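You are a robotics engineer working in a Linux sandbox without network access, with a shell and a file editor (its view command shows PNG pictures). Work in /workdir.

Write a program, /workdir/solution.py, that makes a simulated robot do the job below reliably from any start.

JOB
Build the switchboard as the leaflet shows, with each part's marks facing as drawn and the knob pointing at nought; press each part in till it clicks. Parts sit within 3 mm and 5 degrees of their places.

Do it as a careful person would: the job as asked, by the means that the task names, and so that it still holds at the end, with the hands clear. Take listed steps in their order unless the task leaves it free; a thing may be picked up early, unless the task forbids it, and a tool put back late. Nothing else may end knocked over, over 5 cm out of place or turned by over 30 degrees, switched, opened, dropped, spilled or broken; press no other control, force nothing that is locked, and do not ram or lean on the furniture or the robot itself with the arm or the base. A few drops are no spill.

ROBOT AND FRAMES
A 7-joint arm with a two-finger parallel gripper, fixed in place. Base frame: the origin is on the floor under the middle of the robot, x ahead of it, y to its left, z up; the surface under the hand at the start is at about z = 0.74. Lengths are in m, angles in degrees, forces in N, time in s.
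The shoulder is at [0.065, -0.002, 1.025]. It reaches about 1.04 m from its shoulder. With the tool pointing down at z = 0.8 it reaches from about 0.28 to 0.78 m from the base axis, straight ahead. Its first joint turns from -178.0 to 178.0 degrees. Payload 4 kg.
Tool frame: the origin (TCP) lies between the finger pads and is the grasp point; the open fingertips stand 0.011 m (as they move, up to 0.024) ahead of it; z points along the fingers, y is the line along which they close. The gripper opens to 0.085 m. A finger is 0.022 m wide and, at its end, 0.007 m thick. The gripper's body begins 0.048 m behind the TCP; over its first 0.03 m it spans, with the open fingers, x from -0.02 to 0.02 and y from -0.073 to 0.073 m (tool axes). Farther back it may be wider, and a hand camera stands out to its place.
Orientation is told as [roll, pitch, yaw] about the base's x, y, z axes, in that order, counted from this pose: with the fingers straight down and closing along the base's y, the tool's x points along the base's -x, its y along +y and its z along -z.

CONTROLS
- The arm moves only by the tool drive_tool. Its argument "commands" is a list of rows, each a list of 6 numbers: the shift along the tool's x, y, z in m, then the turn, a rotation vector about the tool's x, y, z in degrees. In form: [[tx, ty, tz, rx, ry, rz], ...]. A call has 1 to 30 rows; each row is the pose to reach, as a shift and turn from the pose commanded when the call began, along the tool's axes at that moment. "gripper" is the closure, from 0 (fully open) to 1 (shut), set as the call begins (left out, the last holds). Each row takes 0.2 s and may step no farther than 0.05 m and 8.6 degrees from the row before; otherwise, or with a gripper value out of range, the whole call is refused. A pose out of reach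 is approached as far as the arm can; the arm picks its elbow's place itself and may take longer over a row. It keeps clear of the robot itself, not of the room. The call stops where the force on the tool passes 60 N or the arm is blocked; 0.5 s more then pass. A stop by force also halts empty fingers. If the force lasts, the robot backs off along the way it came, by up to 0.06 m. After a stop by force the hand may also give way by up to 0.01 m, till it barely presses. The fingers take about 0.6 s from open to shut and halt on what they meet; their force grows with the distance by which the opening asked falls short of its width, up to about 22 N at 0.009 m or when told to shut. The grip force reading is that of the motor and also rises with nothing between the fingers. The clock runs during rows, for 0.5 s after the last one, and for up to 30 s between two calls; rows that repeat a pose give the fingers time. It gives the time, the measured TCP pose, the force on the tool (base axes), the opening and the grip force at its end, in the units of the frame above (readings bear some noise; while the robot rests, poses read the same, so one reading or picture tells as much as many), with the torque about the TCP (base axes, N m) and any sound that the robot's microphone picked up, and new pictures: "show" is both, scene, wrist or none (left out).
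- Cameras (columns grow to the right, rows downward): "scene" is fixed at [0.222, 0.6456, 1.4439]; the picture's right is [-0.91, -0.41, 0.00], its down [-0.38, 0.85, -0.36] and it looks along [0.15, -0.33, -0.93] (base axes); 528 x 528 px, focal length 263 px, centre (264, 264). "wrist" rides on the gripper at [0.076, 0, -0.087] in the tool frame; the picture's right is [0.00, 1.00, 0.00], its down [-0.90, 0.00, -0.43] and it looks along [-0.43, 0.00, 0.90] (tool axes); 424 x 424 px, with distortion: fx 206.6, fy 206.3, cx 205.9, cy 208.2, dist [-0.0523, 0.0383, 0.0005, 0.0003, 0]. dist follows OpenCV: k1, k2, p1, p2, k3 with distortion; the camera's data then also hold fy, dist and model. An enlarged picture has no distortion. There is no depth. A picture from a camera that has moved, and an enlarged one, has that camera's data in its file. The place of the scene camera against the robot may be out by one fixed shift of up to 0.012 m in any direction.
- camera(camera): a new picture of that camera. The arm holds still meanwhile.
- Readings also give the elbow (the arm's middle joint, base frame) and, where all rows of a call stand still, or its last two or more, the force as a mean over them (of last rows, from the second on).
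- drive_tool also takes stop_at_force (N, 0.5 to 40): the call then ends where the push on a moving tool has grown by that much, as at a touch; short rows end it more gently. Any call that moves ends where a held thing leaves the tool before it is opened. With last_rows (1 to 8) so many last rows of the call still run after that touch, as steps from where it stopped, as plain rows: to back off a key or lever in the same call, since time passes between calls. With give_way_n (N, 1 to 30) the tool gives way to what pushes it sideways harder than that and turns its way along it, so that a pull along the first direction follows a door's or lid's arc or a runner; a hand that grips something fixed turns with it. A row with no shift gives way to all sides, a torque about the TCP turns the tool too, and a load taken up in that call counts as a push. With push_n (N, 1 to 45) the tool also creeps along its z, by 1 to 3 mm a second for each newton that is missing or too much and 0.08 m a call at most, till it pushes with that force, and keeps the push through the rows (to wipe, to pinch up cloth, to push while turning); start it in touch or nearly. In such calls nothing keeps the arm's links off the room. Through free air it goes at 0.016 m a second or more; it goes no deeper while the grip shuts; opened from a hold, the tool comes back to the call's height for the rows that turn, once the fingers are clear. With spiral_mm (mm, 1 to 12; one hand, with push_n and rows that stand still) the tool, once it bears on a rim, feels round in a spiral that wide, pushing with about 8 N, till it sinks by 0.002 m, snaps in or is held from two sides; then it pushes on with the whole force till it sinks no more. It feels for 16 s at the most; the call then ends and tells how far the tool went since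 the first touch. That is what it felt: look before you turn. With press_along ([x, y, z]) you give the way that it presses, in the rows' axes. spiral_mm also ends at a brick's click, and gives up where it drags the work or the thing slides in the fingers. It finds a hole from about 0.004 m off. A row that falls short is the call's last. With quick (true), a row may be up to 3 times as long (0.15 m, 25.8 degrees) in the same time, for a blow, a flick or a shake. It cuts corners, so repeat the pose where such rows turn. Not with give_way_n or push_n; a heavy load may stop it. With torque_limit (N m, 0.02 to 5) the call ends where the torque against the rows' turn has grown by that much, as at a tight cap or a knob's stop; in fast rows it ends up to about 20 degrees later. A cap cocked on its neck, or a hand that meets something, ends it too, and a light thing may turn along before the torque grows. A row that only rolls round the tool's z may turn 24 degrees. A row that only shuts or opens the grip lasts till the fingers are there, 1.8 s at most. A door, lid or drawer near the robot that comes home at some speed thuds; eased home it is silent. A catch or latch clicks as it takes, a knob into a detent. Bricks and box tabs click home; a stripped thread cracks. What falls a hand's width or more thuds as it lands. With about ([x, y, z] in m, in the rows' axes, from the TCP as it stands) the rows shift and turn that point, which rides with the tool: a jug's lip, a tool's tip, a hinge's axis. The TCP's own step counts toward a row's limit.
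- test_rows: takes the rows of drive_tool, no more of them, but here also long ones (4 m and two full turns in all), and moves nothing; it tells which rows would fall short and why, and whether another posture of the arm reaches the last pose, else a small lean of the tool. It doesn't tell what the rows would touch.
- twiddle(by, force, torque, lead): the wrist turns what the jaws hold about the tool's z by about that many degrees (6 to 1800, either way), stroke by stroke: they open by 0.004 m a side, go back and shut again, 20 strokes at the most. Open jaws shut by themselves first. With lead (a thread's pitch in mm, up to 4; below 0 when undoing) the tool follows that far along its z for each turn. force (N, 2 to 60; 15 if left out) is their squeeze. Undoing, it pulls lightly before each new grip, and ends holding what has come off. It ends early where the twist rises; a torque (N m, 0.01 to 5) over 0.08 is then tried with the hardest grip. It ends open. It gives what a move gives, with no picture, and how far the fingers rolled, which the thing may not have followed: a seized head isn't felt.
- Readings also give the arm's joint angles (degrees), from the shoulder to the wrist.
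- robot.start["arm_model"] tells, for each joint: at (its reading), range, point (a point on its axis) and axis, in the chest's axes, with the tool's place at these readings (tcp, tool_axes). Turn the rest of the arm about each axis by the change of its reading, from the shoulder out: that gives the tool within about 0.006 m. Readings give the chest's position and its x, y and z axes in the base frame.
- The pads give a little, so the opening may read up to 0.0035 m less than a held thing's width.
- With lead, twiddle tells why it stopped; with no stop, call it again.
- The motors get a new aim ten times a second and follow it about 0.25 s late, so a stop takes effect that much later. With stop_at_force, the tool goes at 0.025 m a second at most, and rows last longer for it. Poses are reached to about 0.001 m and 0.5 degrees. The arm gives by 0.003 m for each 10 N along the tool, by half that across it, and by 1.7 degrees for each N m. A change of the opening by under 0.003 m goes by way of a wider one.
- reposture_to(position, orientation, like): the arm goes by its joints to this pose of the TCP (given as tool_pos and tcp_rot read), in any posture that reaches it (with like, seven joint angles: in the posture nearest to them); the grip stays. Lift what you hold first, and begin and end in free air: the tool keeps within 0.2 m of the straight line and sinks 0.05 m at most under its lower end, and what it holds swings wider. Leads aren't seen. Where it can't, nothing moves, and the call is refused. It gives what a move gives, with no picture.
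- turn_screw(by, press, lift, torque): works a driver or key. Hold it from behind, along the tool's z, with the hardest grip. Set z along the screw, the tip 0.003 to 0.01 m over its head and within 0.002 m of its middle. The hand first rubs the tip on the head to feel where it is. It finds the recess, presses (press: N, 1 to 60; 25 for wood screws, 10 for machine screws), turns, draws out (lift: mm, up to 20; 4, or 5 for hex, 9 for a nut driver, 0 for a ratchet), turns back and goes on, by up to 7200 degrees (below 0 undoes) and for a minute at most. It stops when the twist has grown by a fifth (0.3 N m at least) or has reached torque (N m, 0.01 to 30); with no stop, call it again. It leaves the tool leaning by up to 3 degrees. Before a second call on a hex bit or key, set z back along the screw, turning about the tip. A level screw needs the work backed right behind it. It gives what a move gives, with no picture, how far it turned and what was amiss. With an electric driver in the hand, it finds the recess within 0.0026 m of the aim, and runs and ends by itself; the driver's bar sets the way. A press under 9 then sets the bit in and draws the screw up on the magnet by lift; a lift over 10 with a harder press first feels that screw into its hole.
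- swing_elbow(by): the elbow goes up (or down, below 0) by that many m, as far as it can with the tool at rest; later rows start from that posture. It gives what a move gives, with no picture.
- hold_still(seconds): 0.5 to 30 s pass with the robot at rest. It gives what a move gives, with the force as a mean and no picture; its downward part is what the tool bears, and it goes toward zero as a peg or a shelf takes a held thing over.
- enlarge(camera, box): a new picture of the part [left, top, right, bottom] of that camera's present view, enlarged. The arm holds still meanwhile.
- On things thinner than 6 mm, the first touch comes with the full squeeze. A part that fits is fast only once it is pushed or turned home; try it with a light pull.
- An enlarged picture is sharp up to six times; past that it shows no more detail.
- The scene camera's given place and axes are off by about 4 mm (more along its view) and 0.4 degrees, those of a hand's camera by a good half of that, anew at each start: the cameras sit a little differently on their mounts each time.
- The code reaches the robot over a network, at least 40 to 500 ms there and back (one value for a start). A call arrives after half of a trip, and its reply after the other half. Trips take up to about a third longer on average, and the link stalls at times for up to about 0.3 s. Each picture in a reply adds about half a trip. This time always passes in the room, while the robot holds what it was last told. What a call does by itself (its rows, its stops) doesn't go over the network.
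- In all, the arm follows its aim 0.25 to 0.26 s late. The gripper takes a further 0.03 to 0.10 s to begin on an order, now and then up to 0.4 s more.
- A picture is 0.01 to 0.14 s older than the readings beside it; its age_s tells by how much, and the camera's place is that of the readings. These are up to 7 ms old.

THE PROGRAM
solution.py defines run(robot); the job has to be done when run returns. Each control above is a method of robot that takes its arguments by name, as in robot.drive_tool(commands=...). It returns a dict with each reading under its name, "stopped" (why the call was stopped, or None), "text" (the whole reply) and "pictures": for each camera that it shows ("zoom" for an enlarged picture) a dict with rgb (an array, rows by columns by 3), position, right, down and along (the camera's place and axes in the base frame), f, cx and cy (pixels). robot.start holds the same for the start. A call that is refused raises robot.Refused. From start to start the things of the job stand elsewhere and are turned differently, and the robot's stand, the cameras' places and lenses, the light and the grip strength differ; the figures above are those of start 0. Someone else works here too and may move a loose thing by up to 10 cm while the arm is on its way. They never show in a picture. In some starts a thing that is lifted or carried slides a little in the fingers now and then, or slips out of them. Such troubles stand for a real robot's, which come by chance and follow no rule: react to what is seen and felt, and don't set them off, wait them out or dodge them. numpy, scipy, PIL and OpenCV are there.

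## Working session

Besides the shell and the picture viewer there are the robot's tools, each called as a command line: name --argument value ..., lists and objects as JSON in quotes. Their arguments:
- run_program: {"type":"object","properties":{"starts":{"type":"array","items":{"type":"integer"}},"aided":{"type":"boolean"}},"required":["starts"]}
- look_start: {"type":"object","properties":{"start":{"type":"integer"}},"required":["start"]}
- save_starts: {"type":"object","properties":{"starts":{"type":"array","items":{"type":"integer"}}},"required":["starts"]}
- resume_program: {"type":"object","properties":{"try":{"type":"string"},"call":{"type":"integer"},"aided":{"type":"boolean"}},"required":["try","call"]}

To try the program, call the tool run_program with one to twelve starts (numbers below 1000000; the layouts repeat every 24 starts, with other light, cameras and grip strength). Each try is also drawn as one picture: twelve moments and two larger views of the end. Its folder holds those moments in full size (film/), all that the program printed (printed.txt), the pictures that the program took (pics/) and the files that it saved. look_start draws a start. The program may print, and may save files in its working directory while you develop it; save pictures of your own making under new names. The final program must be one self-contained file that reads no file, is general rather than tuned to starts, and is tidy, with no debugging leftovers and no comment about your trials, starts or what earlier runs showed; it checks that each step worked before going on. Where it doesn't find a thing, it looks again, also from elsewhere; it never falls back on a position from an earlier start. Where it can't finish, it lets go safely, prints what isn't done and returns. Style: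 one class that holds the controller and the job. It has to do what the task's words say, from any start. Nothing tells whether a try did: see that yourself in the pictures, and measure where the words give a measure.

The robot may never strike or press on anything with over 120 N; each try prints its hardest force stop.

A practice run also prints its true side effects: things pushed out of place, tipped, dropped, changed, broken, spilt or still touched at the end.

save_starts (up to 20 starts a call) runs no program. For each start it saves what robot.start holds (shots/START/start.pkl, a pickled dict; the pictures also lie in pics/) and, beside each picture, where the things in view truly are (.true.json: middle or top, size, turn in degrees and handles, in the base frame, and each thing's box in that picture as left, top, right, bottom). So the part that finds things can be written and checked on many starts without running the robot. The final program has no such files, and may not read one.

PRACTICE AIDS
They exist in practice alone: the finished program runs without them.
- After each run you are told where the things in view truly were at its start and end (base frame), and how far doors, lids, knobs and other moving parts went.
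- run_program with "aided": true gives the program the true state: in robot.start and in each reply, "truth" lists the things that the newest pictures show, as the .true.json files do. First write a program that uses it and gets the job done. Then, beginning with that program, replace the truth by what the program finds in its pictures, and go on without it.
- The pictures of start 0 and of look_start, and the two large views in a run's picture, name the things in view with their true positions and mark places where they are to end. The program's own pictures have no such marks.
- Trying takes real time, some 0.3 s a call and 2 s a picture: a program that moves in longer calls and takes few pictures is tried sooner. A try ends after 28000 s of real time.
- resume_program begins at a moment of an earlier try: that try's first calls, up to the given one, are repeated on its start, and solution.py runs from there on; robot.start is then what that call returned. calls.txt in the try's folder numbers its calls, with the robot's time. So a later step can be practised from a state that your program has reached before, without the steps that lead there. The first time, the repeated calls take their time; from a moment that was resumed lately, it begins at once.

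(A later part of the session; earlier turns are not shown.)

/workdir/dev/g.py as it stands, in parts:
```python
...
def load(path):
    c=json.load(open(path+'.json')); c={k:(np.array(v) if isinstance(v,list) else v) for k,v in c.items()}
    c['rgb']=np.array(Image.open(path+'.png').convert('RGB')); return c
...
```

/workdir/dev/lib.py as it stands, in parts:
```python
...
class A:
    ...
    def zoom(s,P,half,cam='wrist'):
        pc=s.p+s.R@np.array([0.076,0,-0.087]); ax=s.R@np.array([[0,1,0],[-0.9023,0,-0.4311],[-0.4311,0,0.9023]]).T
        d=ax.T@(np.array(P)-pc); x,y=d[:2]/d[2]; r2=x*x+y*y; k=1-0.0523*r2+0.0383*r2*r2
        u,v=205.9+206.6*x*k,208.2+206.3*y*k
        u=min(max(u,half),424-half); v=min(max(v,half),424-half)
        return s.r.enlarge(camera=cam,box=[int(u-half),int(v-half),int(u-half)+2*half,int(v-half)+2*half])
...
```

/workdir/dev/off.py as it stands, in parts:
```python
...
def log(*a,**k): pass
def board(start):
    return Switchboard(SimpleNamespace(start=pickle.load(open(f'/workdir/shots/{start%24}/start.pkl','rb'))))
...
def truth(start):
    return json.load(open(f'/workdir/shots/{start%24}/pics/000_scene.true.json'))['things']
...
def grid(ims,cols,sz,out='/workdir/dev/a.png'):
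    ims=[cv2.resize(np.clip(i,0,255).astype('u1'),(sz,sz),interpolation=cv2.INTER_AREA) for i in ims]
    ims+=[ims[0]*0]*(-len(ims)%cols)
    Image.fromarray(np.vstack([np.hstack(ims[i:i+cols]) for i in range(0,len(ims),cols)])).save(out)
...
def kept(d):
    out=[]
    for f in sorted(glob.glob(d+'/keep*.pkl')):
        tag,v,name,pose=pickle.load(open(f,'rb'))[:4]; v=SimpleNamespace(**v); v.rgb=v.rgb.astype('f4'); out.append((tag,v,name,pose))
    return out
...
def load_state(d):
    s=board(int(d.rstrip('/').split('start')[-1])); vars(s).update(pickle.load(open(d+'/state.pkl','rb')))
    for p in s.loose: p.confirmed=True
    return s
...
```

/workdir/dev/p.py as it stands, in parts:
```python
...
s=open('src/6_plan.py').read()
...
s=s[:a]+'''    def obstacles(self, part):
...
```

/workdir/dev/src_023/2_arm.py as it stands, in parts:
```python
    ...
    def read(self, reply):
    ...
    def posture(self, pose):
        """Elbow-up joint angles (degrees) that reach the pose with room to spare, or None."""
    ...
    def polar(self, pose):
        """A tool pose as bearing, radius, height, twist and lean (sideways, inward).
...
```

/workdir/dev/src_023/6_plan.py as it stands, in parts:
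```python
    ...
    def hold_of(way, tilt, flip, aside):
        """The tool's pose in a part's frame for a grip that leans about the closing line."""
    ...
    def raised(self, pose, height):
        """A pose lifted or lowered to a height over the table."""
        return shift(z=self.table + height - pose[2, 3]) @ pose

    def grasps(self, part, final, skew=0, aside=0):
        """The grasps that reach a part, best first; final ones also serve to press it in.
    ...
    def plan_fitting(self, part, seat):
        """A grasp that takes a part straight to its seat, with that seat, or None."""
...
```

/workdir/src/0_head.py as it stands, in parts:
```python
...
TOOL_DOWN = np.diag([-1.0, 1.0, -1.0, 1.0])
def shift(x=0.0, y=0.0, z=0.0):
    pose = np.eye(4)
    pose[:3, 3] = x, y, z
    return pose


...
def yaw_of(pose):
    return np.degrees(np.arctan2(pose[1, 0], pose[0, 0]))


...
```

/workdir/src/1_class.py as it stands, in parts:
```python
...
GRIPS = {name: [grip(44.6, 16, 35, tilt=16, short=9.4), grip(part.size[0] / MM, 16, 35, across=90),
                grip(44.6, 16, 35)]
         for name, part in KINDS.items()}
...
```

View /workdir/dev/a.png

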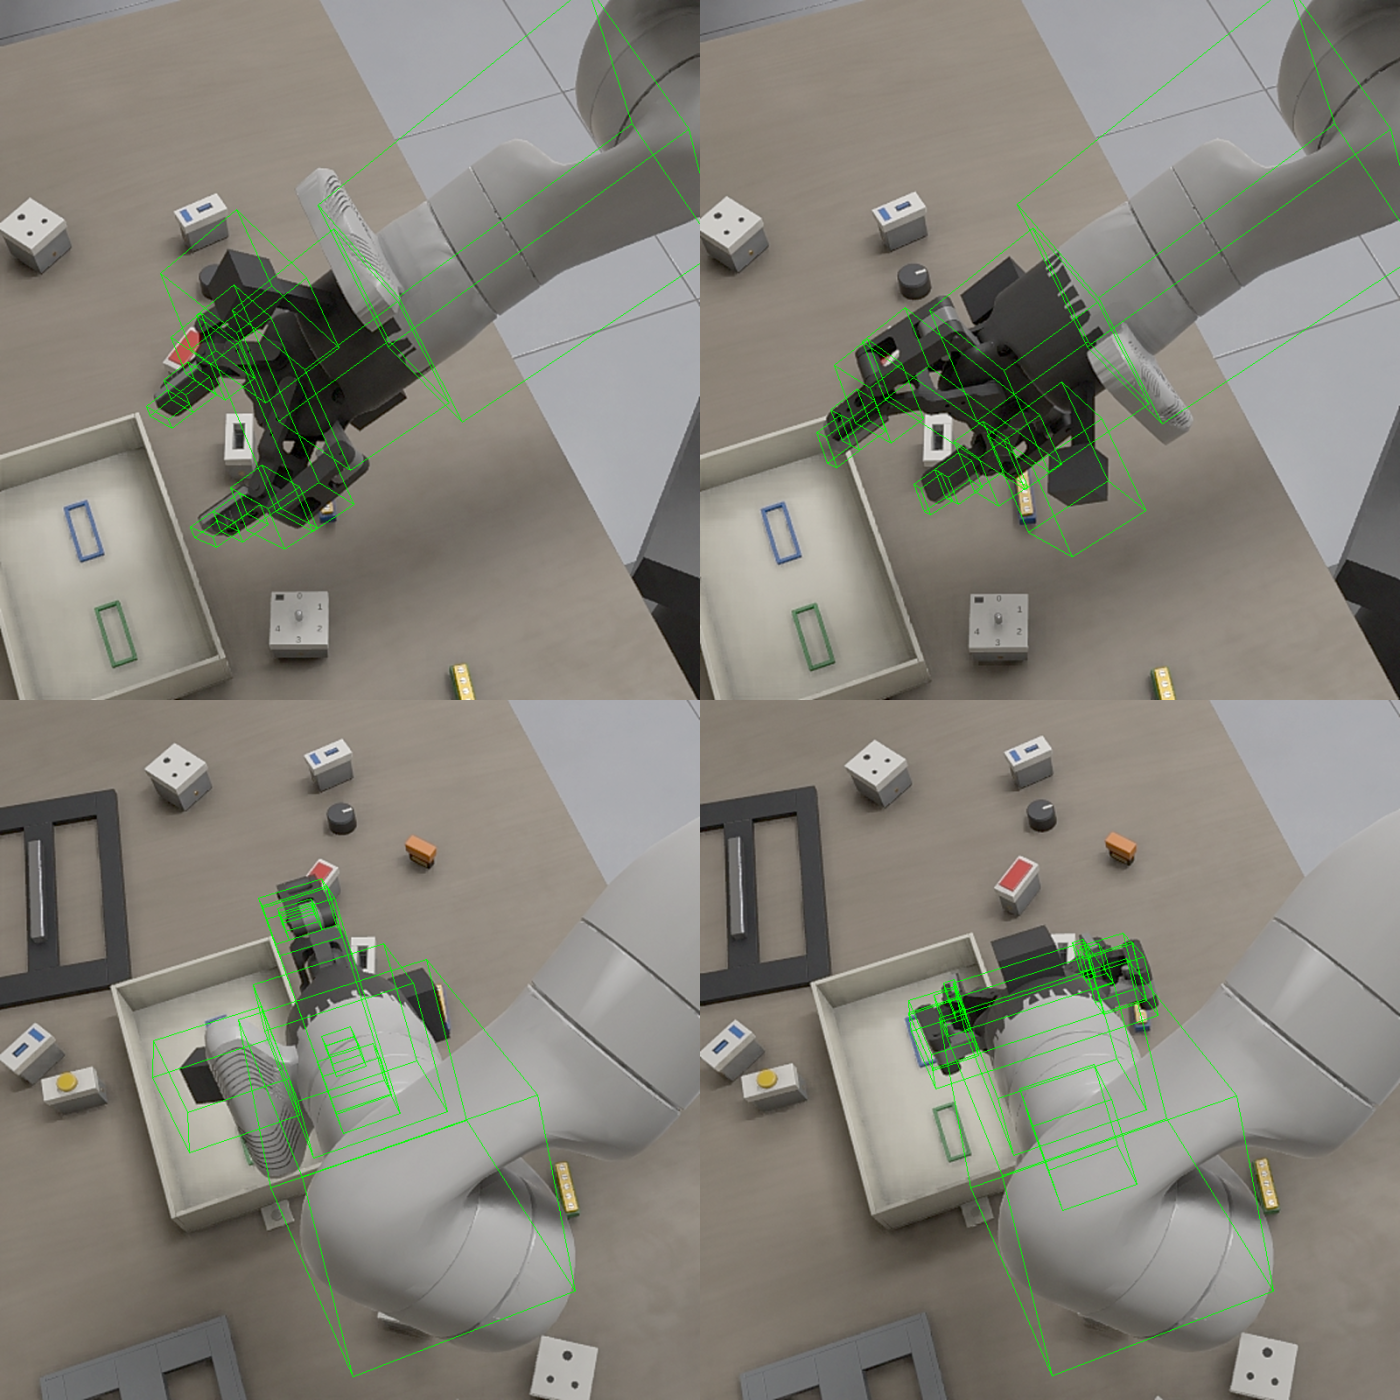

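```bash
cd /workdir && cat > dev/t17.py <<'E'
exec(open('dev/off.py').read())
d='runs/023_start42'; s=load_state(d)
print(open(d+'/log.txt').read()[-700:])
for p in s.loose:
    if p.name=='rocker':
        seat=s.board@shift(2.5*.0225,.0375,.0236)
        print(p.pose[:2,3].round(3),round(yaw_of(p.pose)),p.score,len(s.grasps(p,True)),len(s.grasps(p,False)),s.plan_fitting(p,seat) is not None)
K=kept(d); grid([k[1].rgb*1.3 for k in K[-2:]]+[np.array(Image.open(f).convert('RGB')) for f in sorted(glob.glob(d+'/pics/*zoom.png'))[-4:]],6,260)
E
python3 dev/t17.py; cat runs/023_start42/printed.txt; tail -5 runs/023_start44/log.txt | cut -c1-200
```

```text
0 0.2 0.2 -0.1 0.1] 0.0003
  hand [0.0 0.1 0.6 0.0 -0.0 -0.1] 0.742
  touch [0.6 -0.3 -0.3 0.1 -0.0 -0.1] ['snap']
  touch [0.6 -0.3 -0.3 0.1 -0.0 -0.1] ['snap']
rocker 446 1 [ 63.06   0.52   0.79 -26.6    0.     0.  ]
  pre [-0.1 -0.0 0.0 0.0 0.0 0.0] 0.942
  grip [-0.1 -0.2 0.1 0.1 -0.0 -0.1] 0
  hand [0.0 -0.1 0.4 -0.0 -0.0 0.2] 0.785
  touch [-0.6 -0.0 0.3 0.1 0.0 0.0] ['snap']
  touch [-0.6 -0.0 0.3 0.1 0.0 0.0] ['snap']
rocker 477 0.974 [52.93  0.62  0.79 84.44 -3.98  0.39]
  pre [0.2 -0.3 0.0 0.0 0.0 0.0] 0.953
  grip [0.0 -0.1 0.4 0.1 -0.2 -0.1] 0.0005
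  hand [0.0 0.2 0.1 0.0 0.0 0.1] 0.8
  touch [-0.4 -0.4 -0.1 0.2 -0.1 -0.1] ['snap']
  touch [-0.4 -0.4 -0.1 0.2 -0.1 -0.1] ['snap']

[0.297 0.465] -144 0.9800000190734863 4 12 True
[0.42  0.541] 137 0.9189473955254805 4 22 True
[0.362 0.548] -71 0.8837209302325582 4 12 True
[0.437 0.497] -43 0.8461538461538461 4 26 True
[0.383 0.278] 50 0.9458139718965043 3 10 True
the rocker is out of reach
  pre [-0.1 -0.0 0.0 0.0 0.0 0.1] 0.965
  grip [0.2 0.3 0.3 0.0 0.0 -0.2] 0.0006
  hand [0.0 -0.4 0.2 0.0 0.0 0.7] 0.879
  touch [0.3 -0.1 -0.1 0.2 -0.1 -0.3] ['snap']
  touch [0.3 -0.1 -0.1 0.2 -0.1 -0.3] ['snap']
```

View /workdir/dev/a.png

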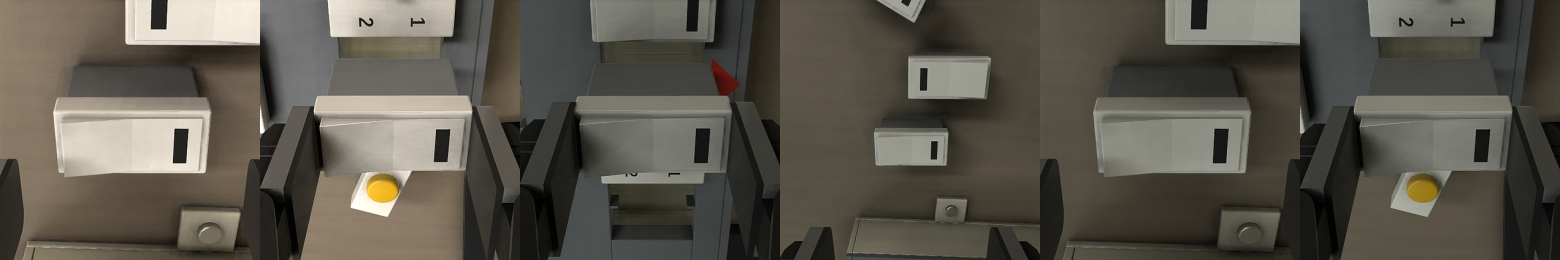

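```bash
cd /workdir && cat > dev/t18.py <<'E'
exec(open('dev/off.py').read())
import collections
for st in (42,44):
    s=load_state('runs/023_start%d'%st)
    seat=s.board@shift(3.5*.0225,.0375,.0236); print(s.hub,s.polar(seat@TOOL_DOWN).round(3))
    for h in (0.0236,0.068,0.085):
        for tilt in (-16,-8,0,8,16):
            print(h,tilt,[None if (j:=s.posture(s.raised(seat,h)@s.hold_of(GRIPS['rocker'][0],tilt,f,0))) is None else j.round().astype(int).tolist() for f in (0,180)])
print(collections.Counter(tuple(np.round([float(x) for x in re.findall(r'[-\d.]+',[l for l in open(f) if l.startswith('box')][0])[:6]],-1)[[0,1,5]]) for f in glob.glob('runs/02[0-4]*/log.txt')))
for i in range(24): print(i,pickle.load(open(f'shots/{i}/start.pkl','rb'))['tool_pos'],[ (t['centre'][:2],t['yaw']) for t in truth(i) if 'frame' in t['name']])
E
python3 dev/t18.py
```

```text
[ 6.01e-02 -8.80e-05] [ 29.902   0.715   0.764 105.187   0.      0.   ]
0.0236 -16 [[37, 69, 1, 35, 16, 74, 94], [37, 69, 1, 35, 16, 74, -86]]
0.0236 -8 [[33, 70, 0, 31, 8, 78, 100], [33, 70, 0, 31, 8, 78, -80]]
0.0236 0 [[30, 73, 0, 23, 0, 84, 105], [30, 73, 0, 23, 0, 84, -75]]
0.0236 8 [None, None]
0.0236 16 [None, None]
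0.068 -16 [[37, 67, 1, 32, 15, 80, 96], [37, 67, 1, 32, 15, 80, -84]]
0.068 -8 [[33, 69, 0, 26, 8, 84, 101], [33, 69, 0, 26, 8, 84, -79]]
0.068 0 [None, None]
0.068 8 [None, None]
0.068 16 [None, None]
0.085 -16 [[37, 66, 1, 30, 15, 82, 96], [37, 66, 1, 30, 15, 82, -84]]
0.085 -8 [[33, 68, 0, 24, 7, 86, 102], [33, 68, 0, 24, 7, 86, -78]]
0.085 0 [None, None]
0.085 8 [None, None]
0.085 16 [None, None]
[ 0.0599 -0.0001] [ 29.952   0.715   0.763 105.536   0.      0.   ]
0.0236 -16 [[37, 69, 1, 35, 16, 74, 95], [37, 69, 1, 35, 16, 74, -85]]
0.0236 -8 [[33, 70, 0, 31, 8, 78, 101], [33, 70, 0, 31, 8, 78, -79]]
0.0236 0 [[30, 73, 0, 23, 0, 84, 106], [30, 73, 0, 23, 0, 84, -74]]
0.0236 8 [None, None]
0.0236 16 [None, None]
0.068 -16 [[37, 66, 1, 32, 15, 79, 96], [37, 66, 1, 32, 15, 79, -84]]
0.068 -8 [[33, 68, 0, 26, 7, 84, 101], [33, 68, 0, 26, 7, 84, -79]]
0.068 0 [None, None]
0.068 8 [None, None]
0.068 16 [None, None]
0.085 -16 [[37, 66, 1, 30, 15, 82, 97], [37, 66, 1, 30, 15, 82, -83]]
0.085 -8 [[33, 68, 0, 24, 7, 86, 102], [33, 68, 0, 24, 7, 86, -78]]
0.085 0 [None, None]
0.085 8 [None, None]
0.085 16 [None, None]
Counter({(np.float64(650.0), np.float64(-50.0), np.float64(-90.0)): 6, (np.float64(640.0), np.float64(-50.0), np.float64(-90.0)): 5, (np.float64(640.0), np.float64(-150.0), np.float64(-90.0)): 4, (np.float64(640.0), np.float64(-0.0), np.float64(-90.0)): 3, (np.float64(650.0), np.float64(0.0), np.float64(-90.0)): 3, (np.float64(640.0), np.float64(-100.0), np.float64(-90.0)): 3, (np.float64(600.0), np.float64(390.0), np.float64(-40.0)): 2, (np.float64(700.0), np.float64(-100.0), np.float64(-90.0)): 1, (np.float64(640.0), np.float64(-200.0), np.float64(-90.0)): 1, (np.float64(650.0), np.float64(-100.0), np.float64(-90.0)): 1, (np.float64(560.0), np.float64(420.0), np.float64(-40.0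)): 1, (np.float64(650.0), np.float64(-150.0), np.float64(-90.0)): 1})
0 [0.1625, 0.4301, 1.0375] [([0.439, 0.744], -47.0)]
1 [0.4508, -0.0901, 1.0708] [([0.77, 0.205], -96.0)]
2 [0.4524, -0.0815, 1.0841] [([0.792, 0.239], -1.0)]
3 [0.457, -0.2945, 1.0696] [([0.786, 0.179], 97.0)]
4 [0.3711, -0.2715, 1.009] [([0.895, 0.126], -173.0)]
5 [0.391, 0.1588, 0.9944] [([0.756, 0.325], -95.0)]
6 [0.4593, 0.0233, 1.0972] [([0.845, 0.196], -169.0)]
7 [0.4592, 0.0275, 1.076] [([0.754, 0.116], -89.0)]
8 [0.3592, 0.2872, 1.0559] [([0.767, 0.248], 88.0)]
9 [0.4315, -0.159, 1.0632] [([0.82, 0.296], -88.0)]
10 [0.4396, 0.1864, 1.0854] [([0.767, 0.242], 92.0)]
11 [0.3656, 0.2791, 1.0693] [([0.834, 0.2], -89.0)]
12 [0.3352, -0.3149, 1.0355] [([0.792, 0.136], -75.0)]
13 [0.2946, 0.3056, 1.0779] [([0.77, 0.342], 90.0)]
14 [0.4461, 0.0796, 1.0605] [([0.794, 0.295], -92.0)]
15 [0.4835, 0.2481, 1.0242] [([0.764, 0.23], -97.0)]
16 [0.3525, 0.2952, 1.0489] [([0.813, 0.226], -93.0)]
17 [0.512, -0.1822, 1.0293] [([0.755, 0.33], -92.0)]
18 [0.2102, 0.4088, 1.0417] [([0.503, 0.674], -66.0)]
19 [0.398, 0.1968, 1.0965] [([0.858, 0.264], -90.0)]
20 [0.208, 0.3772, 1.0728] [([0.522, 0.685], 133.0)]
21 [0.4835, 0.248, 1.0114] [([0.803, 0.25], -77.0)]
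22 [0.4531, 0.0786, 1.1016] [([0.407, 0.741], -41.0)]
23 [0.5357, 0.0912, 0.9951] [([0.874, 0.242], -106.0)]
```

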